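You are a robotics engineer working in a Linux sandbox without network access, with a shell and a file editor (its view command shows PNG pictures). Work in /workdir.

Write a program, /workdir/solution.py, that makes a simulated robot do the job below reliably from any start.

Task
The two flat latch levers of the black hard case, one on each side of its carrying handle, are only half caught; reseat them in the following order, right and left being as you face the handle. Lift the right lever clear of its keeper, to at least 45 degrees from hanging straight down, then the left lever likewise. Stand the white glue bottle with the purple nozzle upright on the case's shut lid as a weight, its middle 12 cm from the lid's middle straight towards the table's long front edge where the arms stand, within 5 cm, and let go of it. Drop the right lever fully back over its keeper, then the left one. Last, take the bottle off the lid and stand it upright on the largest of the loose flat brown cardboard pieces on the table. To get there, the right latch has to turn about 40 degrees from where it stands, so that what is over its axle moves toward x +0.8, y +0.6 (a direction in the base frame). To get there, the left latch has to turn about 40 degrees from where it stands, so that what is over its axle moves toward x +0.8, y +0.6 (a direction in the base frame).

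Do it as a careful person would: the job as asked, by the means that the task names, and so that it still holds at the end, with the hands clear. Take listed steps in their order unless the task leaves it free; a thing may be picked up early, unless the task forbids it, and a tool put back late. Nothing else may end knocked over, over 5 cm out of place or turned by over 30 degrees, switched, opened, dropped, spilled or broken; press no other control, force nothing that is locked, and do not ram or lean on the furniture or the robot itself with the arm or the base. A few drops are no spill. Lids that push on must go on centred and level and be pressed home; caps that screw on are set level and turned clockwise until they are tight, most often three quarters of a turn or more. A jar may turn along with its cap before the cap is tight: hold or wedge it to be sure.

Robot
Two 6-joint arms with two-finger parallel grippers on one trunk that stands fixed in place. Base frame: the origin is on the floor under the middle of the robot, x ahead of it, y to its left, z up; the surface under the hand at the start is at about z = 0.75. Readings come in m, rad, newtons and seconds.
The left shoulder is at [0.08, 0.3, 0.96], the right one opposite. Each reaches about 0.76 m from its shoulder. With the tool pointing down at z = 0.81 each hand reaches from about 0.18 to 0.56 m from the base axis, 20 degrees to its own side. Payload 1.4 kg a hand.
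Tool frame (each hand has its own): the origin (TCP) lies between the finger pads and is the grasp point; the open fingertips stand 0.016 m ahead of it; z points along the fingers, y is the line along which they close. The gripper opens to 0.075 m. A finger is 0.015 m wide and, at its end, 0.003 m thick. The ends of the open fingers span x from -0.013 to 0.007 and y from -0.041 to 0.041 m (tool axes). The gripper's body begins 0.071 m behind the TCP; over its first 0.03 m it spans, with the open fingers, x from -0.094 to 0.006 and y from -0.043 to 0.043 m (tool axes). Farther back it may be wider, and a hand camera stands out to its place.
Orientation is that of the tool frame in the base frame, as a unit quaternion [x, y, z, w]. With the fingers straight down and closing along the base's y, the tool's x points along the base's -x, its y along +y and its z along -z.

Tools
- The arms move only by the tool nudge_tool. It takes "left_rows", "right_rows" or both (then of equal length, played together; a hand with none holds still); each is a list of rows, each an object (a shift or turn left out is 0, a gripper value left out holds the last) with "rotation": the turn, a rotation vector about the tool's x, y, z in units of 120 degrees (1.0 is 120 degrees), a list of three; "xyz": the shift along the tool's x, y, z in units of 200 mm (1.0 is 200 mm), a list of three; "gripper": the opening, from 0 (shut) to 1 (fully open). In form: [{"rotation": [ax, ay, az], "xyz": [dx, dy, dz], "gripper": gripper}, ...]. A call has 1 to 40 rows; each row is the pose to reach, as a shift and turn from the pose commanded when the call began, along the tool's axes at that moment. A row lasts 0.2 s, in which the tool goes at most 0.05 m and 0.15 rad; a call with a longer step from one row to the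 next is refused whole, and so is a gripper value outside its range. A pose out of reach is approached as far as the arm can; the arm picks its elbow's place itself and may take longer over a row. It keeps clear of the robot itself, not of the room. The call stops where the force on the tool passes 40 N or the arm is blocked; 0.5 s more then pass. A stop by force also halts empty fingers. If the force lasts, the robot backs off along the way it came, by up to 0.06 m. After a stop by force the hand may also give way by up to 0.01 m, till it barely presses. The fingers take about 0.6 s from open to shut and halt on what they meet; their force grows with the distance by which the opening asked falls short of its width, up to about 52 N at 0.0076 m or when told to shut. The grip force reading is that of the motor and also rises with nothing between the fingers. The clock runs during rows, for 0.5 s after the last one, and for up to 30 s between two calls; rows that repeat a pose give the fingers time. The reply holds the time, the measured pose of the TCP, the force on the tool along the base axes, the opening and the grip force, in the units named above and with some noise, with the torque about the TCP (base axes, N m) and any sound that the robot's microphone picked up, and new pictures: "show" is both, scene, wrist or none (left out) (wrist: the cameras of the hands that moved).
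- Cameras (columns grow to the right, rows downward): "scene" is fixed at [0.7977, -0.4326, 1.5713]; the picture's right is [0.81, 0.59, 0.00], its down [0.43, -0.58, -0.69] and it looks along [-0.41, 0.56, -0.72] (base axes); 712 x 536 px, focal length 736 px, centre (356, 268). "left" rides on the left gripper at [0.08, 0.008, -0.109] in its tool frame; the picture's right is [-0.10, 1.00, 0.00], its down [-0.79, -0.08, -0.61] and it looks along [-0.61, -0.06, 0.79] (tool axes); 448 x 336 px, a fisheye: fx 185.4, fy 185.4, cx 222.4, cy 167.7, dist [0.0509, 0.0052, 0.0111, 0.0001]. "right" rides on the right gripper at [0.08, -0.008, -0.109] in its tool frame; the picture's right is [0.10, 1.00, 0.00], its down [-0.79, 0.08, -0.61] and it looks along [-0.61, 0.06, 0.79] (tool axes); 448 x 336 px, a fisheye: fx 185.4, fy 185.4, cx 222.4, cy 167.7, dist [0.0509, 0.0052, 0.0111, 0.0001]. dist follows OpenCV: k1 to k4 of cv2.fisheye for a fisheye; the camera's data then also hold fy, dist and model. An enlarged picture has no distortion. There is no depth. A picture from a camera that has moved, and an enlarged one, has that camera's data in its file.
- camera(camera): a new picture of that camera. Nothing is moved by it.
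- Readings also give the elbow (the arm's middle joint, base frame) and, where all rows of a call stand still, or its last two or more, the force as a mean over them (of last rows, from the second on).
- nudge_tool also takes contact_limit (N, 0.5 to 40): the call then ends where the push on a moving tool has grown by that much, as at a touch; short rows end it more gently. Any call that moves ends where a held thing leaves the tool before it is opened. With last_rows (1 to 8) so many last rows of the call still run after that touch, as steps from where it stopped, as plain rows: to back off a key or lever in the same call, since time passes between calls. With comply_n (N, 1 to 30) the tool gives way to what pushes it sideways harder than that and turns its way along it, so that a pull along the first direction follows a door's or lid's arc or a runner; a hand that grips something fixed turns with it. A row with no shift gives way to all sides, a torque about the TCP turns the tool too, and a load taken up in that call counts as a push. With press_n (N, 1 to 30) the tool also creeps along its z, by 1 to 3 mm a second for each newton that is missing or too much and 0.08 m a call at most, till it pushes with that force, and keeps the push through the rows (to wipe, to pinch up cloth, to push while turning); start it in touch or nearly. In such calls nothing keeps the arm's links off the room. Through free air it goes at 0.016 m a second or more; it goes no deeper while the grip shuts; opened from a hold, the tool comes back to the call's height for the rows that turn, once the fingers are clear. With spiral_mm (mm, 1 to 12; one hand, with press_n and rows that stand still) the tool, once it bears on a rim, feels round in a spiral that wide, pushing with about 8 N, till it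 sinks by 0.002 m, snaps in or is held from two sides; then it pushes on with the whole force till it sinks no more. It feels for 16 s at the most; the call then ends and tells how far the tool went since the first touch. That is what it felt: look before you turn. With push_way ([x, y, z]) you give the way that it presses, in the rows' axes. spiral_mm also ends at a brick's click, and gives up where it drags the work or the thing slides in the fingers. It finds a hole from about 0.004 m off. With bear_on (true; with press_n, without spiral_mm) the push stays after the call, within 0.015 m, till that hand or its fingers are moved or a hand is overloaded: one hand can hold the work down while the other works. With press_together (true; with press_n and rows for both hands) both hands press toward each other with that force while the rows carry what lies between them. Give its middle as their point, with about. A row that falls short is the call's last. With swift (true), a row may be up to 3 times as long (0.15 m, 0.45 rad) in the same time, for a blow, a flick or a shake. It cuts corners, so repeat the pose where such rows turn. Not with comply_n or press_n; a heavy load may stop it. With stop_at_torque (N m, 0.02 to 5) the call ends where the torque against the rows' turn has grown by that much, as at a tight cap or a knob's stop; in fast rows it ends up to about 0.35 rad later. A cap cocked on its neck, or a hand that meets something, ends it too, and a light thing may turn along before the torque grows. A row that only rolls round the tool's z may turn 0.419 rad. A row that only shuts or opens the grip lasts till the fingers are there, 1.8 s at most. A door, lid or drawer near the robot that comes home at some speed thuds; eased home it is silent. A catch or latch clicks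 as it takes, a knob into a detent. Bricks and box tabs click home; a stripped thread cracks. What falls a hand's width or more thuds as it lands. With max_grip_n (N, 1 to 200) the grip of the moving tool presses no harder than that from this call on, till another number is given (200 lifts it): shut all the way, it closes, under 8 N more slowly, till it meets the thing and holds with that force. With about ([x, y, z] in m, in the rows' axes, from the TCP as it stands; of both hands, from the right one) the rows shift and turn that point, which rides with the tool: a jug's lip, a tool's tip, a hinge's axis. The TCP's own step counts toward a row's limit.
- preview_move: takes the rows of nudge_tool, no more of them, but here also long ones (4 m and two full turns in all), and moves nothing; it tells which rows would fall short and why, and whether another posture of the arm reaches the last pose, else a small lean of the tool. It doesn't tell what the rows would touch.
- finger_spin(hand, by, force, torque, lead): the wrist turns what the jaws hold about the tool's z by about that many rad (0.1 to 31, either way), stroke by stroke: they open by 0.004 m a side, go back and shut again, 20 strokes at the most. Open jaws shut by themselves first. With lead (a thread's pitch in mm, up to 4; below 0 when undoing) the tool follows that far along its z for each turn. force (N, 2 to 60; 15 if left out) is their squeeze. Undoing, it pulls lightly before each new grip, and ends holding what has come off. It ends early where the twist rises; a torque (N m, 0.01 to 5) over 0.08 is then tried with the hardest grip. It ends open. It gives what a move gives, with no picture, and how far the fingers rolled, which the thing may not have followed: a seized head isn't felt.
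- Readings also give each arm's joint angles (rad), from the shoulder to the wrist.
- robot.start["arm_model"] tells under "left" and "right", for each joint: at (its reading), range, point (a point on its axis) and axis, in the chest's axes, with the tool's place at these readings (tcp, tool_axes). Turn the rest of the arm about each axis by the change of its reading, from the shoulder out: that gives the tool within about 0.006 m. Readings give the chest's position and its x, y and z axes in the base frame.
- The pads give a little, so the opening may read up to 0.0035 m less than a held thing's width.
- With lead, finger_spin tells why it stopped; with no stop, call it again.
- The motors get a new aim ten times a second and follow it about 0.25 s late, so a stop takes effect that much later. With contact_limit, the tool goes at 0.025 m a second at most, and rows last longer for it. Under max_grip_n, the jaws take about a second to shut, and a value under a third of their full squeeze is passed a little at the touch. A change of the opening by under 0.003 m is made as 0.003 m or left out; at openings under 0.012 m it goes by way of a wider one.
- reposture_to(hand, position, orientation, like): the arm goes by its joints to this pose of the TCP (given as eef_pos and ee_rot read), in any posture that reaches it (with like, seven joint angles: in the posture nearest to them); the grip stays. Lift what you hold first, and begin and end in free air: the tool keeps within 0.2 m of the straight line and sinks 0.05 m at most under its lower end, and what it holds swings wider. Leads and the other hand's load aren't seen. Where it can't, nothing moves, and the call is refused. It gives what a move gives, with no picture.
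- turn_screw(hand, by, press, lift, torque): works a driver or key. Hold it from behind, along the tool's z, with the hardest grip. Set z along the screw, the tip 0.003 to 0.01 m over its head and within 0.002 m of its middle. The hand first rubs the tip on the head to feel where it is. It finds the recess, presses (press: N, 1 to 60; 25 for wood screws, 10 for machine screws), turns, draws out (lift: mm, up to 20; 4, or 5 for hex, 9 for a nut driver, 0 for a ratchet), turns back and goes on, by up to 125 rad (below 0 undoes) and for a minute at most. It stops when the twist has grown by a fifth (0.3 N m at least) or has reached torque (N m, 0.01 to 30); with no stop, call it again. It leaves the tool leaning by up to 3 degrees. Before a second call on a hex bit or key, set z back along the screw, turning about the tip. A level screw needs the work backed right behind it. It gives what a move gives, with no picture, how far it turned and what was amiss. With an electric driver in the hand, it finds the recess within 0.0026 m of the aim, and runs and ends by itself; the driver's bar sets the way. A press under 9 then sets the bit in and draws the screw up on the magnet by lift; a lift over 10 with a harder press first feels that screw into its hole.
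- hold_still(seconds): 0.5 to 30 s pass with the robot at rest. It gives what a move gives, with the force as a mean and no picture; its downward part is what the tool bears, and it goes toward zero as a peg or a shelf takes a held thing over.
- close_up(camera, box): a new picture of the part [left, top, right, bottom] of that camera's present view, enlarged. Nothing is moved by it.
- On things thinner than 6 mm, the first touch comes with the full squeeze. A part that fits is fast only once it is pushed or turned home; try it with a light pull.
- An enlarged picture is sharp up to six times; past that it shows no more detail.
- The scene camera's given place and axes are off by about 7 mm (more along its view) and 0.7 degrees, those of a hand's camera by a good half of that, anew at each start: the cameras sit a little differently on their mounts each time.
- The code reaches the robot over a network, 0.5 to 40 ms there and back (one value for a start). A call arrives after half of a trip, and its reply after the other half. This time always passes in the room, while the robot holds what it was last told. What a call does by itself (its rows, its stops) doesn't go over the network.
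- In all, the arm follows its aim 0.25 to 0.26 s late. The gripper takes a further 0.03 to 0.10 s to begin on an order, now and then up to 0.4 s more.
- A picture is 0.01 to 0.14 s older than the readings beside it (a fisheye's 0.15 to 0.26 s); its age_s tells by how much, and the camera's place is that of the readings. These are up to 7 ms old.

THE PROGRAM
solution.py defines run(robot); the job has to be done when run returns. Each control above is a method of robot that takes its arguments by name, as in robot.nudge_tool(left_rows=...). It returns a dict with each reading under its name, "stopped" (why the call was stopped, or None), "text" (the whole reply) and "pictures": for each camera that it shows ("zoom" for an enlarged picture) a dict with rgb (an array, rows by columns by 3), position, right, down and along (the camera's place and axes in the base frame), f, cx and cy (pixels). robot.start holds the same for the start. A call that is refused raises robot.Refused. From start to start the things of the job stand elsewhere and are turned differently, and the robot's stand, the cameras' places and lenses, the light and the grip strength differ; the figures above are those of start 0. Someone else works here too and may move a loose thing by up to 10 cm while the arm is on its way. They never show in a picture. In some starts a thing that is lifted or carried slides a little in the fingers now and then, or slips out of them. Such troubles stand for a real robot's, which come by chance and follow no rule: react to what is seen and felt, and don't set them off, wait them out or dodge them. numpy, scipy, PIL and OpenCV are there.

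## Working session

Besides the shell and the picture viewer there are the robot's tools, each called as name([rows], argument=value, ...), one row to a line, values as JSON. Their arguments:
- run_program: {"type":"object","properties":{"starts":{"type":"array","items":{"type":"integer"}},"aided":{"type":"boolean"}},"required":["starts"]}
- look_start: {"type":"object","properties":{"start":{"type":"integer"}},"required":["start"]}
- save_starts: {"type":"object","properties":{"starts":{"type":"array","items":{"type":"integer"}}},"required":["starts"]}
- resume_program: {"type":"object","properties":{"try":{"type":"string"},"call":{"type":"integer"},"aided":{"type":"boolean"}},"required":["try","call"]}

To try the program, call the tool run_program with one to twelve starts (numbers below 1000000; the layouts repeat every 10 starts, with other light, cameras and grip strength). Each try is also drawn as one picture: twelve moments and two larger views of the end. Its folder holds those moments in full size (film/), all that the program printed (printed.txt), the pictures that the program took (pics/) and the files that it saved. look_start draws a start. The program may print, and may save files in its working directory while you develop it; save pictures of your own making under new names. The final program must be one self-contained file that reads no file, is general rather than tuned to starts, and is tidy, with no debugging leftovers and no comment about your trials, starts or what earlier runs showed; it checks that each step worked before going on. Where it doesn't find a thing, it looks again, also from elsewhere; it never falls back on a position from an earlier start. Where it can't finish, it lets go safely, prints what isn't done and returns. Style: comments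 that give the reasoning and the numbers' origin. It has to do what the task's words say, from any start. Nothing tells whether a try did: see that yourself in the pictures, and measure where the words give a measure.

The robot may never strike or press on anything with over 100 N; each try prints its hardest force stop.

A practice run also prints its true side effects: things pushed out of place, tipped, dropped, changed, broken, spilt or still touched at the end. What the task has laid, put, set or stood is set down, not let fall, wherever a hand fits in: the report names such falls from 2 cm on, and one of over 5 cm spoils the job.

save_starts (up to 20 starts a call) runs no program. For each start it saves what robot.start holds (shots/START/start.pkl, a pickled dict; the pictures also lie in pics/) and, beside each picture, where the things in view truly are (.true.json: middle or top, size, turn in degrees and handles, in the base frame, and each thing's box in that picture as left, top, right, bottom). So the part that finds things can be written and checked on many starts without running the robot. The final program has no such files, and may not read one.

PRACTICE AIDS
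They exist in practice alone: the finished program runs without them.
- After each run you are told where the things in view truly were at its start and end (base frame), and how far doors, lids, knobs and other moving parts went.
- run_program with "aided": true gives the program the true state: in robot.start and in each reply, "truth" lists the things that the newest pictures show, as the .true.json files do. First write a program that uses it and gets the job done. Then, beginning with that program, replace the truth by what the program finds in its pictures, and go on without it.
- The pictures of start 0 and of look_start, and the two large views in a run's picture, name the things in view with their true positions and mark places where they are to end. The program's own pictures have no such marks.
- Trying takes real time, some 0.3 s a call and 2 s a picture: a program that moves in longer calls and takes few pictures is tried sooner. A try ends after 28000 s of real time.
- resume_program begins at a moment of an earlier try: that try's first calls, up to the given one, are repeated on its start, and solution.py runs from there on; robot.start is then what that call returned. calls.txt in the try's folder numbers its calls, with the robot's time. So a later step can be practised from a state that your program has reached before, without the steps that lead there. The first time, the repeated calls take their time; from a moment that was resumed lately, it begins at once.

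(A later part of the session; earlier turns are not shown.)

View /workdir/view/a.png

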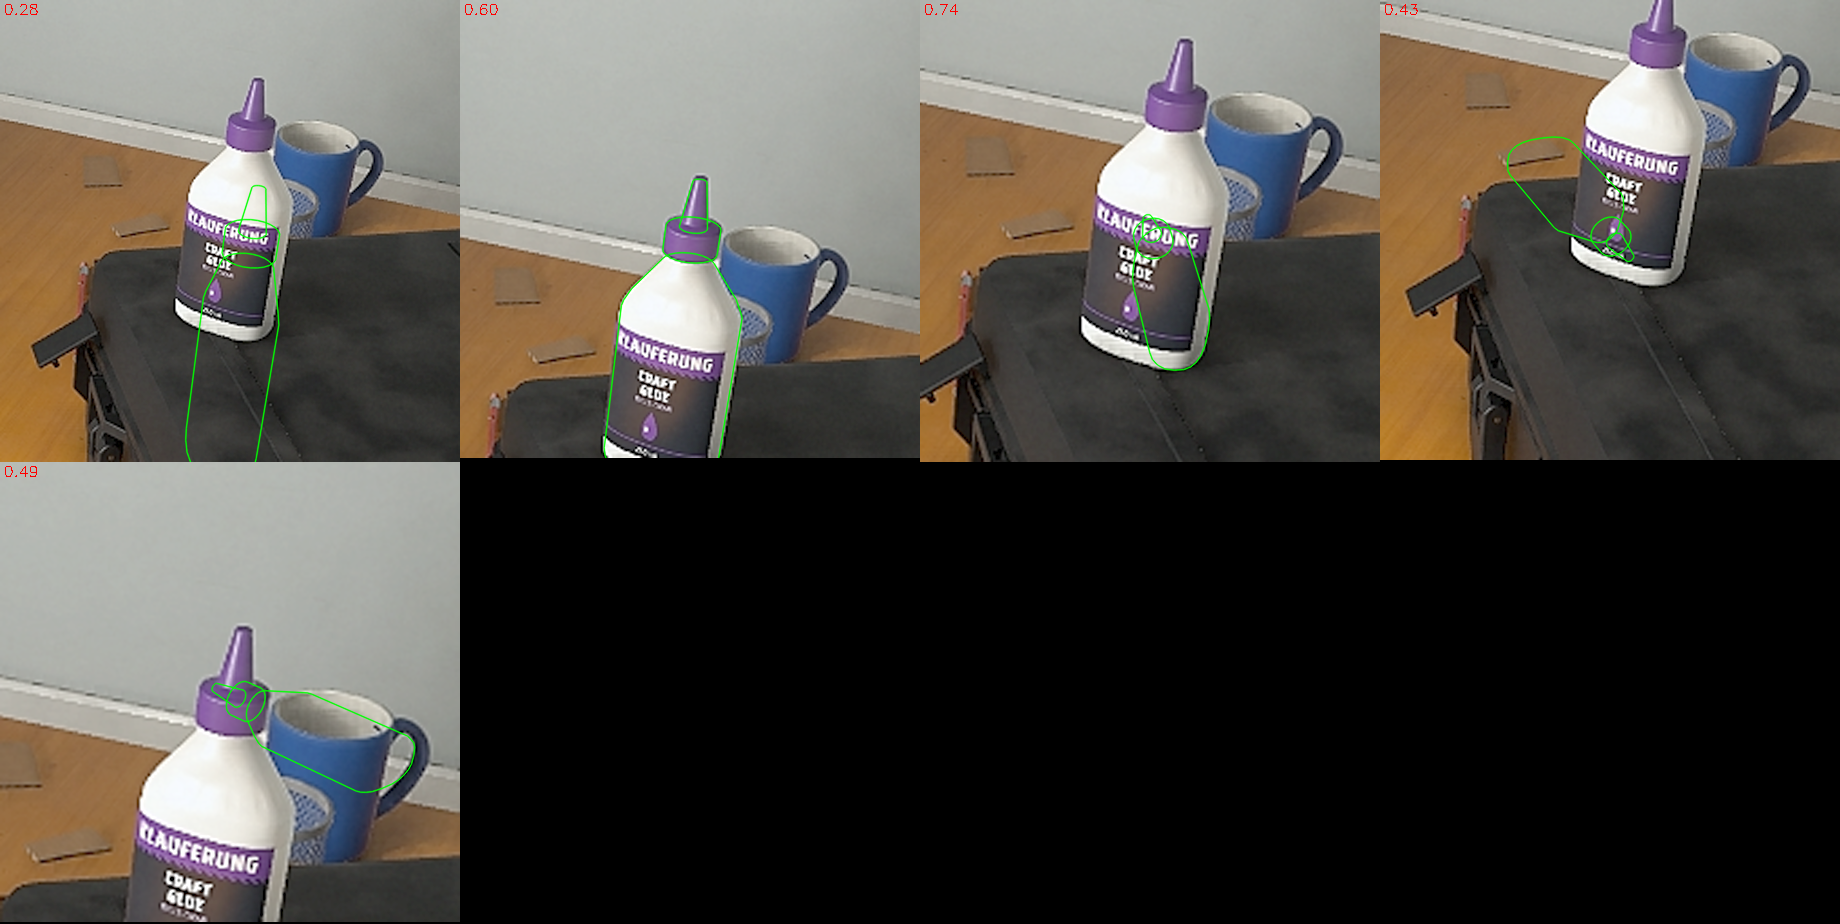

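```bash
cd /workdir; wc -l src/*.py; md5sum solution.py; cat dev/mk.sh; grep -n "def " src/e_job.py
```

```text
  118 src/a_geometry.py
  187 src/b_pictures.py
  375 src/c_things.py
  307 src/d_arm.py
  784 src/e_job.py
 1771 total
892977524025928dfd0262f9ff5b500a  solution.py
#!/bin/sh
cd /workdir; cat src/[a-e]_*.py "$@" > solution.py; python3 -m pyflakes solution.py 2>/dev/null; python3 -c "exec(open('/workdir/solution.py').read())"
32:def grip_on_lever(angle):
36:def grip_on_bottle(heading, pitch):
41:def grip_on_cap(bottle, R):
50:def by_cap(bottle, hand):
56:    def __init__(self, robot):
66:    def scene_view(self, box=None):
81:    def survey(self):
103:    def note(self, name, found, view, mark, radius):
113:    def surface_under(self, point):
119:    def set_on_surface(self, point):
122:    def find_bottle(self, view, enlarge):
148:    def on_its_foot(self, bottle, view):
154:    def need(self, name):
168:    def look_out(self, arm, lookout, name):
179:    def room_to_bottle(self, arm, q, bottle):
184:    def room_to_case(self, centres, radii):
189:    def room(self, arm, q, mind_bottle=True):
202:    def travel(self, arm, goal, stay_high=False):
243:    def park(self, arm):
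249:    def other(self, arm):
254:    def lever_hand(self, arm, y):
264:            def hand(place, point=PAD, R=R):
271:    def lever_postures(self, arm):
276:    def bottle_in_way(self, arm):
280:    def sight_case(self, arm, y, reach=0.018, twist=0.06):
294:    def meet_case(self):
311:    def face_lever(self, arm):
331:    def lift_lever(self, side):
335:        def is_up(angle):
362:    def raise_pinched(self, arm, angle):
370:        def radius(angle):
383:    def shut_lever(self, side):
399:    def stroke_lever(self, arm, nose):
431:    def posture_cost(self, arm, poses):
443:    def plan_grasp(self, arm, bottle):
473:    def takes_body(self, arm, bottle):
478:    def plan_put(self, arm, load, spots, taker=None):
494:    def approach_bottle(self, arm):
524:    def bottle_stays(self, bottle):
528:    def sight_bottle(self, arm, bottle, reach):
535:    def take_bottle(self, arm):
549:    def check_load(self, arm):
553:    def sight_load(self, arm):
576:    def put_bottle(self, arm, target, taker=None):
597:    def lower(self, arm, hand):
608:    def let_go(self, arm):
616:    def free_spots(self):
634:    def put_aside(self, taker):
647:    def step_back(self, arm):
657:    def stand_bottle(self, target, stands_well):
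674:    def lid_spots(self):
681:    def weighs_on_lid(self, bottle):
685:    def on_sheet(self, point, margin):
688:    def stand_on_lid(self):
696:    def able_arms(self, spots):
702:    def sheet_spots(self):
708:    def stand_on_sheet(self):
709:        def stands_well(bottle):
717:    def get_ready(self):
724:    def withdraw(self):
744:    def give_up(self):
757:    def do(self):
783:def run(robot):
```

```bash
cd /workdir; sed -n 1,260p src/e_job.py
```

```text
# ---------------------------------------------------------------- the job

# The task has a lever's top move toward x +0.8, y +0.6 as it opens, which is into the case.
INTO_CASE = bearing([0.8, 0.6])
# The task asks for 45 degrees of a lifted lever, and a hand's camera tells that angle to 4.
# A shut lever it sees almost square on, where anything up to 24 degrees looks much the same.
RAISED, HANGING = 50, 24
# Points of the tool: where the pads pinch a lever, and the middle of the shut fingertips.
PAD = np.array([-0.002, 0, 0.012])
NOSE = np.array([-0.002, 0, 0.016])
# A lever is pinched 8 mm from its tip, in the middle of its thickness: along it, and outward.
PINCH = (0.039, 0.0054)
# Where the pads stand to look at a lever, from the foot of its axle: safe when the case's place
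# is still 3 cm off, and near enough to keep the camera's stalk short of the bottle.
FIRST_LOOK = np.array([-0.085, 0, 0.125])
LOOK = np.array([-0.07, 0, 0.12])
# The bottle is taken 78 mm up, a little over its centre of mass and 21 mm under its shoulders,
# and 4 mm past the TCP, where the pads are broader. The hand stands off from there to look.
GRIP_HEIGHT, GRIP_DEPTH, STAND_OFF = 0.078, 0.004, 0.095
# This dip keeps the camera 30 mm off the table and the gripper's body 25 mm off the nozzle.
GRIP_PITCH = 25
EMPTY = 0.004  # fingers shut further than this do not even hold the nozzle's tip
CRUISE = TABLE + 0.25  # an empty hand and its camera pass over all that stands on the table
ROOM = 0.03  # kept between an arm and anything it passes
# Further heights, and ways nearer the shoulder, that are tried in turn to keep that room.
DETOURS = [(0, 0), (0.02, 0), (0.05, 0), (0.09, 0), (0.09, 0.08), (0.14, 0.08), (0.2, 0.1)]
HOVER = 0.035  # the bottle arrives this high over its place
# From these places (x, y, heading) a hand's camera sees behind the case and under the arms' stand.
LOOKOUTS = [("left", 0.36, 0.3, 0), ("right", 0.36, -0.15, 20), ("left", 0.36, 0.08, -15)]


def grip_on_lever(angle):
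    return on_lever(angle, *PINCH)


def grip_on_bottle(heading, pitch):
    """The hand's pose in the bottle's frame."""
    return Pose(yawed(heading) @ [GRIP_DEPTH, 0, GRIP_HEIGHT], tool_axes(heading, pitch))


def grip_on_cap(bottle, R):
    """The hand's pose on the bottle's cap, with the tool axes R.

    The pads, whose middle is 3 mm off the TCP, sit 2 mm over the cap's middle to miss the
    shoulders. At a lying bottle the fingertips stay 8 mm off the table.
    """
    return Pose(bottle.at([0, 0, 0.144]) - R @ [-0.003, 0, 0.004], R)


def by_cap(bottle, hand):
    """Whether this pose of the hand is a grip on the cap rather than on the body."""
    return bottle.local(hand.p)[2] > (GRIP_HEIGHT + CAP[2]) / 2


class Job:
    def __init__(self, robot):
        self.robot = robot
        self.arms = {side: Arm(robot, side) for side in ("right", "left")}
        self.case = self.bottle = self.sheet = self.scene = None
        self.lifted = set()  # the levers that a hand has had hold of and that are not shut yet
        self.dropped = False  # whether the bottle fell since the levers were last seen
        self.out_of_scene = set()  # things that only a hand's camera could find

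    # -- the scene camera

    def scene_view(self, box=None):
        if box is None:
            view = View(self.robot.camera(camera="scene")["pictures"]["scene"])
        else:
            view = View(self.robot.close_up(camera="scene", box=box)["pictures"]["zoom"])
        covered = np.zeros((view.h, view.w), np.uint8)
        for arm in self.arms.values():
            for centre, radius in zip(*arm.balls(arm.angles(), arm.width())):
                if view.pose.local(centre)[2] > 0.1:
                    x, y = np.clip(view.project(centre), -1e4, 1e4)
                    size = (radius + 0.008) * view.pixels_per_metre(centre)
                    cv2.circle(covered, (int(x), int(y)), int(size), 1, -1)
        view.hidden = covered > 0
        return view

    def survey(self):
        """Look at everything again, since loose things may have been moved.

        What the robot itself hides stays where it was last seen; what is in view but not
        found counts as lost.
        """
        view = self.scene = self.scene_view()
        if self.case is None:
            self.case = find_case(view, INTO_CASE)
        held = [arm.pose() @ arm.load for arm in self.arms.values() if arm.load]
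        if self.case and not held:
            bottle = self.find_bottle(view, self.scene_view)
            self.note("bottle", bottle, view, CAP, 0.015)
        bottle = held[0] if held else self.bottle
        if bottle:
            view.hidden |= grown(view.cover(bottle.at(np.vstack(BOTTLE_PARTS))), 4)
        case = find_case(view, INTO_CASE)
        # The hands are corrected to the case as first seen, so small differences are left alone.
        if case and (self.case is None or norm(case.p - self.case.p) > 0.025):
            self.case = case
        self.note("sheet", find_sheet(view, self.sheet), view, 0 * UP, 0.05)

    def note(self, name, found, view, mark, radius):
        """Take what was found for a thing, unless nothing was and its `mark` cannot be seen."""
        known = getattr(self, name)
        if known and not found:
            points = known.at(mark) + np.vstack([ring(radius, 8), np.zeros(3)])
            hidden = sample(view.hidden.astype(np.float32), view.project(points), 1)
            if hidden.mean() > 0.3 or name in self.out_of_scene:
                return
        setattr(self, name, found)

    def surface_under(self, point):
        x, y, _ = self.case.local(point)
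        if 0.007 < x < 0.336 and abs(y) < 0.177:
            return LID_TOP
        return SHEET_TOP if self.sheet and self.on_sheet(point, 0) else TABLE

    def set_on_surface(self, point):
        return np.r_[point[:2], self.surface_under(point)]

    def find_bottle(self, view, enlarge):
        """The bottle, standing or lying on the table or the lid, or None."""
        spots, known = purple_spots(view), self.bottle
        if known and upright(known):
            near = 0.005 * view.pixels_per_metre(known.p)
            if any(norm(px - view.project(known.at(CAP))) < near for px in spots):
                return known
        best = (0, None)
        for standing, px in product((True, False), spots):
            guesses = [guess for level in (TABLE, LID_TOP)
                       for guess in resting_poses(view, px, level) if upright(guess) == standing
                       and abs(self.surface_under(guess.at([0, 0, 0.06])) - level) < 0.01]
            if guesses and best[0] < 0.78:
                box = view.box(guesses[0].at(CAP), 0.19)
                fit = BottleView(view.part(box, 460 / (box[2] - box[0]))).best_of(guesses)
                best = max(best, fit, key=lambda fit: fit[0])
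        if best[0] > 0.6:
            # The plain picture leaves its turn some 10 degrees open; a close-up tells it to 3.
            bottle = best[1]
            close = BottleView(enlarge(view.box(bottle.at([0, 0, 0.088]), 0.11)).halved())
            guesses = standing_under(bottle.at(CAP)) if upright(bottle) else [bottle]
            quality, bottle = close.best_of(guesses)
            if quality > 0.65:
                return self.on_its_foot(bottle, view) if upright(bottle) else bottle
        return None

    def on_its_foot(self, bottle, view):
        """The camera judges distance poorly, so the bottle is put on its surface along the ray."""
        foot = self.surface_under(bottle.p)
        cap = view.on_level(view.project(bottle.at(CAP)), foot + CAP[2])
        return Pose(cap - CAP, yawed(bearing(bottle.R[:, 0])))

    def need(self, name):
        """The case, bottle or sheet. If it is not known, it is sought again with the arms out of
        the scene camera's view, and then from elsewhere with the hands' cameras."""
        if getattr(self, name) is None and not any(arm.load for arm in self.arms.values()):
            for arm in self.arms.values():
                self.park(arm)
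            self.survey()
            for side, x, y, heading in LOOKOUTS:
                if getattr(self, name) is None:
                    self.look_out(self.arms[side], Pose([x, y, 1.06], tool_axes(heading, 68)), name)
        if getattr(self, name) is None:
            raise Setback(f"the {name} is not to be seen")
        return getattr(self, name)

    def look_out(self, arm, lookout, name):
        self.travel(arm, lookout)
        view = arm.look()
        finders = {"case": lambda: find_case(view, INTO_CASE), "sheet": lambda: find_sheet(view),
                   "bottle": lambda: self.find_bottle(view, arm.look)}
        setattr(self, name, finders[name]())
        self.out_of_scene.add(name)
        self.park(arm)

    # -- keeping clear

    def room_to_bottle(self, arm, q, bottle):
        centres, radii = arm.balls(q)
        apart = np.linalg.norm(centres[:, None] - bottle.at(BOTTLE_BALLS[:, :3]), axis=2)
        return (apart - radii[:, None] - BOTTLE_BALLS[:, 3]).min()

    def room_to_case(self, centres, radii):
        if self.case is None:
            return 1.0
        return min(room_to_box(self.case.local(centres), radii, box) for box in CASE_BOXES)

    def room(self, arm, q, mind_bottle=True):
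        """The least distance of the arm from the table, the case, the beam and the bottle."""
        centres, radii = arm.balls(q)
        rooms = [(centres[:, 2] - radii).min() - TABLE, self.room_to_case(centres, radii),
                 arm.room_to_beam(q)]
        if mind_bottle and arm.load:
            load = arm.corrected(arm.joints.forward(q)[0]) @ arm.load
            centres, radii = load.at(BOTTLE_BALLS[:, :3]), BOTTLE_BALLS[:, 3]
            rooms += [(centres[:, 2] - radii).min() - TABLE, self.room_to_case(centres, radii)]
        elif mind_bottle and self.bottle:
            rooms.append(self.room_to_bottle(arm, q, self.bottle))
        return min(rooms)

    def travel(self, arm, goal, stay_high=False):
        """Up, over and down to a pose, no higher than it takes to keep clear.

        The way is blended from joint angles, so it cannot run into a joint's stop. An empty hand
        crosses at cruising height; the bottle is kept as low as there is room for.
        """
        first, (last, miss) = arm.angles(), arm.solve(goal)
        if miss > 0.005:
            raise Setback(f"a place is out of the {arm.side} arm's reach")
        if stay_high and goal.p[2] < CRUISE:
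            last = arm.raised(last, CRUISE, 0)
            goal = arm.corrected(arm.joints.forward(last)[0])
        lowest = max(arm.pose().p[2], goal.p[2], 0 if arm.load else CRUISE)
        t = np.linspace(0, 1, 31)[1:, None]
        ways = []
        # `climb` is the share of the way that rising takes, and sinking likewise.
        for (rise, inward), climb in product(DETOURS, (0.8, 0.6, 0.45, 0.3) if arm.load else [0.3]):
            up, down = (arm.raised(q, lowest + rise, inward) for q in (first, last))
            wait = max(0.0, 0.35 - climb / 2)
            path = (first + (up - first) * ease(t / climb)
                    + (down - up) * ease((t - wait) / (1 - 2 * wait))
                    + (last - down) * ease((t - 1 + climb) / climb))
            rooms = [self.room(arm, q) for q in path]
            short = min(ROOM, rooms[0] - 0.003, rooms[-1] - 0.003) - min(rooms)
            ways.append((short, path))
            if short <= 0:
                break
        short, path = min(ways, key=lambda way: way[0])
        if short > 0.015:
            raise Setback(f"the {arm.side} arm has no clear way")
        # Even steps with a soft start and stop, of about 30 mm or 0.09 rad; less with a load.
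        path = np.vstack([first, path])
        places = np.array([arm.joints.forward(q)[0].p for q in path])
        steps = np.maximum(np.linalg.norm(np.diff(places, axis=0), axis=1) / 0.03,
                           np.abs(np.diff(path, axis=0)).max(1) / 0.09)
        run = np.r_[0, np.cumsum(steps + 1e-6)]
        marks = run[-1] * ease(np.linspace(0, 1, int(run[-1] * (1.6 if arm.load else 1.1)) + 3)[1:])
        arm.follow(np.column_stack([np.interp(marks, run, column) for column in path.T]))
        if norm(arm.pose().p - goal.p) > 0.035:
            raise Setback(f"the {arm.side} arm did not arrive")

    def park(self, arm):
        if norm(arm.reading().p - arm.rest.p) > 0.03:
            self.travel(arm, arm.corrected(arm.rest))
        if not arm.aim_known:
            arm.anchor(arm.rest)

    def other(self, arm):
        return self.arms["left" if arm.side == "right" else "right"]

    # -- the levers

    def lever_hand(self, arm, y):
        """For a place on the case's front, the function that puts a point of the tool there.

        The hand faces the front squarely and dips as far as its reach allows, up to 30 degrees,
        which lifts the wrist and the camera off the table.
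        """
        case = self.need("case")
```

```bash
cd /workdir; cat src/c_things.py
```

```text
# ---------------------------------------------------------------- the case
# Its frame has the origin on the table midway under the levers' axles, x into the case, y to the
# left as one faces the handle and z up. All of its sizes were measured in calibrated pictures.

AXLE_HEIGHT = 0.130
LEVER_Y = {"right": -0.1163, "left": 0.1163}
LEVER_WIDTH = 0.0274
HALF_CAUGHT = 20  # angle at which a lever rests on its keeper
LID_MIDDLE = np.array([0.1716, 0, 0])
LID_TOP = TABLE + 0.163


def rounded_slab(z, front, back, half_width, radius):
    t = np.radians([0, 30, 60, 90])
    dx, dy = radius * (1 - np.cos(t)), radius * (1 - np.sin(t))
    return np.vstack([np.c_[x, side * (half_width - dy), np.full(4, z)]
                      for x in (front + dx, back - dx) for side in (1, -1)])


# The case's hull in millimetres: foot, rim, the lid's shoulder and its top.
CASE_HULL = MM * np.vstack([
    rounded_slab(0, 6, 337, 167, 22), rounded_slab(108, -5, 346, 182, 30),
    rounded_slab(150, 7, 336, 177, 22), rounded_slab(164, 15, 328, 169, 18)])
# Boxes to keep clear of (lowest and highest corner): the case, and what each lever sweeps.
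CASE_BOXES = [((-0.012, -0.184, 0), (0.346, 0.184, 0.164))] + [
    ((-0.05, y - 0.014, 0.08), (0, y + 0.014, 0.14)) for y in LEVER_Y.values()]


def level_line(x, z, y0, y1):
    return (x, y0, z), (x, y1, z)


def upright_line(x, y, z0, z1):
    return (x, y, z0), (x, y, z1)


def mirrored(lines):
    return lines + [tuple((x, -y, z) for x, y, z in line) for line in lines]


# Edges of the left half of the case's front, in millimetres.
FRONT_OUTLINE = [level_line(12, 0, 0, 150), level_line(12, 158, 0, 150)]
FRONT_DETAIL = [
    # the lid's rim
    level_line(4, 117, 0, 98), level_line(4, 108, 0, 98),
    level_line(4, 117, 135, 155), level_line(4, 108, 135, 155),
    # the flanges under it
    level_line(-10, 96.5, 42, 90), level_line(-10, 104, 42, 90),
    level_line(-7, 97, 142, 158), level_line(-7, 104, 142, 158),
    level_line(4, 97, 0, 28), level_line(4, 104, 0, 28),
    # the ribs on both sides of the lever
    upright_line(-7.3, 92, 62, 102), upright_line(-7.3, 95.3, 62, 102),
    upright_line(-7.3, 137.7, 62, 102), upright_line(-7.3, 141, 62, 96),
    upright_line(7.5, 91.5, 4, 42), upright_line(7.5, 97, 4, 42),
    upright_line(7.5, 136.5, 4, 42), upright_line(7.5, 142, 4, 42),
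    # the hanging handle
    upright_line(-11, 70, 51, 80), upright_line(-11, 36, 46, 80),
    ((-11, 70, 49), (-12, 51, 16)), ((-12, 36, 43), (-12, 31, 33)), ((-12, 51, 16), (-12, 31, 15)),
    level_line(-5, 33, 0, 28), level_line(-5, 14, 0, 28), level_line(-11, 62, 46, 60),
    upright_line(-11, 45, 63, 78), upright_line(-11, 61, 63, 78), upright_line(-12, 30, 16, 32)]


def on_lever(angle, along, out):
    """A point of a lever at y = 0, `along` it from the axle and `out` toward its outer face."""
    s, c = np.sin(np.radians(angle)), np.cos(np.radians(angle))
    return np.array([-along * s - out * c, 0, AXLE_HEIGHT - along * c + out * s])


def find_case(view, handle_side):
    """The case as the hull that covers most black and least else, or None.

    Its outline is nearly square, so it tells the heading only up to quarter turns; the one
    nearest to the heading `handle_side` is taken.
    """
    rgb = view.colours()
    warm, bright = warmth(rgb), rgb.max(2)
    if not (warm > 0.5).any():
        return None
    # Shadows on the table are dark too, but they stay orange.
    black = np.minimum(np.clip((0.42 - warm) / 0.12, -1, 1),
                       np.clip((0.6 - bright / np.median(bright[warm > 0.5])) / 0.12, -1, 1))
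    # What seems nearer than 0.3 m at the lid's height is the robot's own dark stand.
    grid = np.dstack(np.meshgrid(np.arange(view.w), np.arange(view.h)))
    black[view.on_level(grid, LID_TOP)[..., 0] < 0.3] = -0.5
    black[view.hidden] = 0
    shrinks = (8, 2)
    maps = [cv2.resize(black, (view.w // k, view.h // k), interpolation=cv2.INTER_AREA)
            for k in shrinks]

    def pose(x):
        return Pose(np.r_[x[:2], TABLE] - yawed(x[2]) @ LID_MIDDLE, yawed(x[2]))

    def fit(start, spread, rounds, first):
        def score(X, level):
            covers = (view.cover(pose(x).at(CASE_HULL), shrinks[level]) for x in start + X)
            return np.array([cv2.mean(maps[level], c)[0] * cv2.countNonZero(c) for c in covers])
        return start + evolve(score, spread, rounds, 40, first)[0]

    x = fit(np.array([0.75, 0, handle_side]), (0.15, 0.25, 35), (30,), 1000)
    x[2] = handle_side + (x[2] - handle_side + 45) % 90 - 45
    case = pose(fit(x, (0.015, 0.015, 2.5), (5, 20), 100))
    inside = view.cover(case.at(CASE_HULL)) > 0
    border = grown(inside, 12) & ~inside & ~view.hidden
    seen = inside & ~view.hidden
    if seen.sum() < 0.6 * inside.sum() or not seen.any() or not border.any():
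        return None
    return case if (black[seen] > 0).mean() > 0.9 and (black[border] < 0).mean() > 0.6 else None


class CaseFront:
    """A hand camera's picture of the case's front."""

    def __init__(self, view):
        self.view = view
        grey = np.log(view.rgb.astype(np.float32).mean(2) + 10)
        self.edges = Edges(grey, view.hidden, 0.012)
        self.shade = np.where(view.hidden, np.float32("nan"), blur(grey, 2))

    def fit(self, guess, y, reach, twist, seed=0):
        """The case's pose, sought within about `reach` and `twist` (rad) of the guess.

        Also gives the mean strength of the front's edges there: about 0.7 when the fit is
        right, under 0.45 when it is wrong.
        """
        view = self.view
        # The round corners (radius 20 mm) show an outline that depends on the camera's place.
        eye = guess.local(view.pose.p)[:2] / MM
        corners = []
        for side in (1, -1):
            dx, dy = unit(np.array([32, side * 158]) - eye)
            x, across = 32 - 20 * side * dy, side * 158 + 20 * side * dx
            corners += [upright_line(x, across, 12, 90), upright_line(x, across, 122, 148)]
        points, ways, _ = dotted(mirrored(FRONT_OUTLINE + FRONT_DETAIL) + corners, 0.007)
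        tangents = view.project(guess.at(points + ways * MM)) - view.project(guess.at(points))
        rim, _, line = dotted(mirrored(FRONT_OUTLINE) + corners, 0.014)
        outward = np.array([-UP, UP] * 2 + [[0, 1, 0]] * 2 + [[0, -1, 0]] * 2)[line]
        about = np.array([0, y, 0.09])
        spread = np.repeat([reach, twist], 3)

        def score(X, level):
            def pixels(p):
                return view.project(guess.at(displaced(X, p, about)))
            # Darker inside the outline than outside: this draws the coarse search to the case.
            gap = outward * (0.007, 0.004, 0.003)[level]
            step = (sample(self.shade, pixels(rim + gap), np.nan)
                    - sample(self.shade, pixels(rim - gap), np.nan))
            darker = np.nan_to_num(np.clip(step, -0.3, 0.6), nan=0.3).mean(1)
            return (self.edges.along(pixels(points), tangents, level).mean(1)
                    + (0.4, 0.25, 0.1)[level] * darker - 0.0015 * ((X / spread) ** 2).sum(1))

        best, _ = evolve(score, spread, (20, 25, 35), 120, 4000, seed)
        case = guess @ displacement(best, about)
        px = view.project(case.at(points))
        seen = sample((~view.hidden).astype(np.float32), px) > 0.5
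        return case, self.edges.along(px, tangents, 2)[seen].mean() if seen.mean() > 0.3 else 0

    def lever_angle(self, case, y):
        """The angle at which the outline of the lever's outer face fits best."""
        def rating(angle, middle):
            # The face is 7.4 mm out from the axle and reaches from -3.3 to 46.9 mm along.
            (a, b), (c, d) = [[(on_lever(angle, along, 0.0074) + [0, middle + half, 0]) / MM
                               for along in (-0.0033, 0.0469)]
                              for half in (LEVER_WIDTH / 2, -LEVER_WIDTH / 2)]
            points, ways, line = dotted([(a, b), (c, d), (b, d)], 0.002)
            px = self.view.project(case.at(points))
            tangents = self.view.project(case.at(points + ways * 0.002)) - px
            # Summed by length in the picture, so that a part of the outline doesn't pass for all.
            gain = (self.edges.along(px, tangents, 2) - 0.35) * np.linalg.norm(tangents, axis=1)
            return gain @ np.where(line == 2, 1.5, 1)

        return max(range(0, 71, 2),
                   key=lambda angle: max(rating(angle, y + dy * MM) for dy in (-1, 0, 1)))


# ---------------------------------------------------------------- the bottle
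# Its frame has the origin in the middle of its foot, x along its wide side and z up the nozzle.

def oval(z, a, b, squareness=2.0):
    t = np.arange(24) * np.pi / 12
    x, y = (np.sign(c) * np.abs(c) ** (2 / squareness) for c in (np.cos(t), np.sin(t)))
    return np.c_[a * x, b * y, np.full(24, z)] * MM


# Body, cap and nozzle as convex parts, in millimetres, fitted to its outline in close-ups.
BOTTLE_PARTS = [
    np.vstack([oval(0, 28, 16, 2.6), oval(2, 31, 19, 2.6), oval(6, 32.5, 20.5, 2.6),
               oval(99, 32.5, 20.5, 2.6), oval(107, 29, 17.5, 2.4), oval(128, 14, 14)]),
    np.vstack([oval(135, 14.3, 14.3), oval(149, 14.3, 14.3)]),
    np.vstack([oval(149, 7.3, 7.3), oval(175, 3.6, 3.6)])]
CAP = np.array([0, 0, 0.148])  # the middle of what is purple
NECK, NOZZLE = 0.132, 0.16  # heights of their middles
BODY = np.array([0.0325, 0.0205])  # half its width and half its thickness
BOTTLE_WEIGHT = 2.8  # N, from the force that the hand bears with it
# Balls (x, y, z, radius) that fill the bottle, for keeping clear.
BOTTLE_BALLS = np.array(
    [(x, 0, z, 0.022) for x in (-0.012, 0.012) for z in (0.02, 0.045, 0.07, 0.095)]
    + [(0, 0, 0.12, 0.02), (0, 0, 0.142, 0.016), (0, 0, 0.168, 0.008)])


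def upright(bottle, within=15):
    return bottle.R[2, 2] > np.cos(np.radians(within))


def purple_spots(view):
    """Pixels of the purple patches whose size suits the cap (about 7 cm2), likeliest first."""
    mask = (purpleness(view.colours()) > 0.04).astype(np.uint8)
    _, _, stats, middles = cv2.connectedComponentsWithStats(mask)
    spots = []
    for count, px in zip(stats[1:, cv2.CC_STAT_AREA], middles[1:]):
        area = count / view.pixels_per_metre(view.on_level(px, TABLE + CAP[2])) ** 2
        if 1.2e-4 < area < 3e-3:
            spots.append((abs(np.log(area / 7e-4)), px))
    return [px for _, px in sorted(spots, key=lambda spot: spot[0])[:4]]


class BottleView:
    """A picture in which the bottle's outline is sought.

    A smaller bottle fits the labels' edges just as well, but its white does not end at the sole.
    With `ranging`, where the size has to tell the distance, that counts against a fit.
    """

    def __init__(self, view, ranging=False):
        self.view, self.ranging = view, ranging
        log = np.log(view.rgb.astype(np.float32) + 12)
        # In shade the white body is as bright as the table, and only its hue differs.
        channels = np.dstack([log.mean(2), 0.7 * (log[..., 0] - log[..., 2])])
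        self.edges = Edges(channels, view.hidden, 0.03)
        purple = np.clip(purpleness(view.colours()) / 0.05, 0, 1)
        self.purple = [blur(purple, sigma) for sigma in Edges.BLURS]
        # Blue against red is some 0.3 higher on the body than on table, sheet, lid or label.
        self.white = [blur(log[..., 2] - log[..., 0] / 2, sigma) / 0.3 for sigma in Edges.BLURS]

    def outline(self, bottle):
        """The bottle's outline: its points, their tangents in the picture, and which are purple."""
        shown = [self.view.project(bottle.at(part)).astype(np.float32) for part in BOTTLE_PARTS]
        hulls = [cv2.convexHull(px, returnPoints=False)[:, 0] for px in shown]
        rows = []
        for k, (part, hull) in enumerate(zip(BOTTLE_PARTS, hulls)):
            loop = part[np.r_[hull, hull[0]]]
            run = np.r_[0, np.cumsum(np.linalg.norm(np.diff(loop, axis=0), axis=1))]
            marks = np.arange(0, run[-1], 0.003 if k else 0.006)
            points, further = (np.column_stack([np.interp(marks + ahead, run, c) for c in loop.T])
                               for ahead in (0, 0.001))
            px = self.view.project(bottle.at(points))
            tangents = self.view.project(bottle.at(further)) - px
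            tangents /= np.linalg.norm(tangents, axis=1, keepdims=True) + 1e-9
            free = [all(cv2.pointPolygonTest(shown[j][hulls[j]], (float(x), float(y)), False) < 0
                        for j in (1, 2) if j != k) for x, y in px]
            rows.append(np.c_[points, tangents, np.full(len(marks), k)][free])
        rows = np.vstack(rows)
        return rows[:, :3], rows[:, 3:5], rows[:, 5] > 0

    def fit(self, guess, shift, lean, tip, thorough=True):
        """The score (about 1 when right) and pose of the bottle near a guess.

        It is sought within about `shift`, leaning sideways by about `lean` and toward or away
        from the camera by about `tip` (rad).
        """
        points, tangents, purple = self.outline(guess)
        outward = np.c_[tangents[:, 1], -tangents[:, 0]]
        top, bottom = self.view.project(guess.at([[0, 0, 0.01], [0, 0, 0]]))
        foot = points[:, 2] < 0.007
        sole = foot & (outward @ unit(bottom - top + 1e-9) > 0.8)
        if not (purple.any() and sole.any()):
            return 0, guess
        # The foot's short curve tells the distance, so it weighs three times as much.
        weights = np.where(foot, 3.0, 1.0) * ~purple
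        weights = 0.55 * weights / weights.sum() + 0.15 * purple / purple.sum()
        points, about = guess.at(points), guess.at(CAP)
        facing = yawed(bearing(about - self.view.pose.p))
        # Offsets are counted in spreads; these rows turn them into a shift and a rotation vector.
        scale = np.zeros((6, 6))
        scale[:3, :3], scale[3:, 3:] = shift * np.eye(3), (facing * [lean, tip, 0.06]).T

        def score(X, level):
            # Blur eats about a pixel into the dark cap.
            px = self.view.project(displaced(X @ scale, points, about)) - outward * purple[:, None]

            def contrast(images, part, margin, least):
                gap = outward[part] * (1.2 * Edges.BLURS[level] + margin)
                inside, outside = (sample(images[level], px[:, part] + side * gap, np.nan)
                                   for side in (-1, 1))
                return np.nan_to_num(np.clip(inside - outside, least, 1), nan=0.4).mean(1)

            # The white rim under a label is too narrow to show at the coarse levels.
            rim = contrast(self.white, sole, 2, -1 if self.ranging else 0)
            return (self.edges.along(px, tangents, level) @ weights - 0.002 * (X * X).sum(1)
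                    + 0.3 * contrast(self.purple, purple, 1, -1) + (0, 0.1, 0.27)[level] * rim)

        search = ((15, 15, 20), 80, 2000) if thorough else ((4, 4, 6), 20, 60)
        best, quality = evolve(score, np.ones(6), *search)
        return quality, displacement(best @ scale, about) @ guess

    def best_of(self, guesses, lean=0.006):
        """The best fit among guesses that already have the cap in its place in the picture."""
        return max((self.fit(guess, 0.003, lean, 0, False) for guess in guesses),
                   key=lambda fit: fit[0])

    def near(self, guess, reach):
        """The fit from a hand's camera, which looks at the bottle almost level.

        From there the cap's bearing is found at once, the distance has to be tried step by step,
        and a lean toward the camera does not show.
        """
        _, first = self.fit(guess, reach, 0.05, 0)
        cap = first.at(CAP)
        ray = unit(cap - self.view.pose.p)
        steps = product(np.arange(-8, 9) * 0.005, (0, 0.06, -0.06))
        _, best = self.best_of([displacement(np.r_[further * ray, lean * ray], cap) @ first
                                for further, lean in steps], 0.02)
        return self.fit(best, 0.003, 0.015, 0)


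def standing_under(cap):
    return [Pose(cap - CAP, yawed(yaw)) for yaw in range(0, 180, 15)]


def resting_poses(view, pixel, level):
    """The ways in which the bottle may stand, lie flat or lie on edge with its cap at a pixel."""
    poses = standing_under(view.on_level(pixel, level + CAP[2]))
    flat = np.array([[0, 0, 1], [1, 0, 0], [0, 1, 0]], float)
    for lying, height in ((flat, BODY[1]), (flat @ yawed(90), BODY[0])):
        cap = view.on_level(pixel, level + height)
        turns = [yawed(yaw) @ lying for yaw in range(0, 360, 10)]
        poses += [Pose(cap - R @ CAP, R) for R in turns]
    return poses


# ---------------------------------------------------------------- the cardboard

# Half the sides of the largest piece. The other loose pieces are under half as long, so they
# cannot fill this outline.
SHEET = np.array([0.153, 0.111]) / 2
SHEET_TOP = TABLE + 0.003


def find_sheet(view, known=None):
    """The sheet as a rectangle of pale brown with the table's deeper orange all round, or None."""
    rgb = view.colours()
    warm, red = warmth(rgb), rgb[..., 0]
    if not (warm > 0.5).any():
        return None
    # Glare on the table is as pale as cardboard, but overexposed.
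    lit = (red > 0.35 * np.median(red[warm > 0.5])) & (red < 250)
    brown = np.minimum(np.clip((warm - 0.12) / 0.06, 0, 1), np.clip((0.52 - warm) / 0.08, 0, 1))
    brown = np.where(view.hidden, np.nan, brown * lit).astype(np.float32)
    warm = np.where(view.hidden | (warm < 0.12), np.nan, warm).astype(np.float32)
    t = np.linspace(-0.85, 0.85, 7)
    inner = np.array([(x, y) for x in t for y in t[::2]]) * SHEET
    long_sides = np.array([(x, side) for side in (-1, 1) for x in t])
    rim = np.vstack([long_sides, long_sides[:, ::-1]]) * SHEET
    outward = np.repeat([(0, -1), (0, 1), (-1, 0), (1, 0)], len(t), 0)
    middle = np.array([0.42, 0, SHEET_TOP])  # of the part of the table that the arms reach

    def values(image, X, points):
        c, s = np.cos(X[:, 2:]), np.sin(X[:, 2:])
        x, y = points.T
        places = np.stack([X[:, :1] + c * x - s * y, X[:, 1:2] + s * x + c * y, 0 * c * x], -1)
        return sample(image, view.project(middle + places), np.nan)

    def score(X, level):
        gap = outward * (0.016, 0.005)[level]
        step = np.clip((values(warm, X, rim + gap) - values(warm, X, rim - gap)) / 0.15, -1, 1)
        return (0.6 * np.nan_to_num(step, nan=0.2).mean(1)
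                + 0.4 * np.nan_to_num(values(brown, X, inner), nan=0.4).mean(1))

    x, quality = evolve(score, (0.14, 0.28, 1.5), (25, 25), 120, 12000)
    sheet = Pose(middle + [x[0], x[1], 0], turn(UP * x[2]))
    # A sheet in full view scores 0.8 to 1 and one that is half hidden 0.65, as other brown things
    # may; such a score counts only as near to the known place as somebody may move the sheet.
    least = 0.6 if known and norm(sheet.p - known.p) < 0.13 else 0.76
    return sheet if quality > least else None
```

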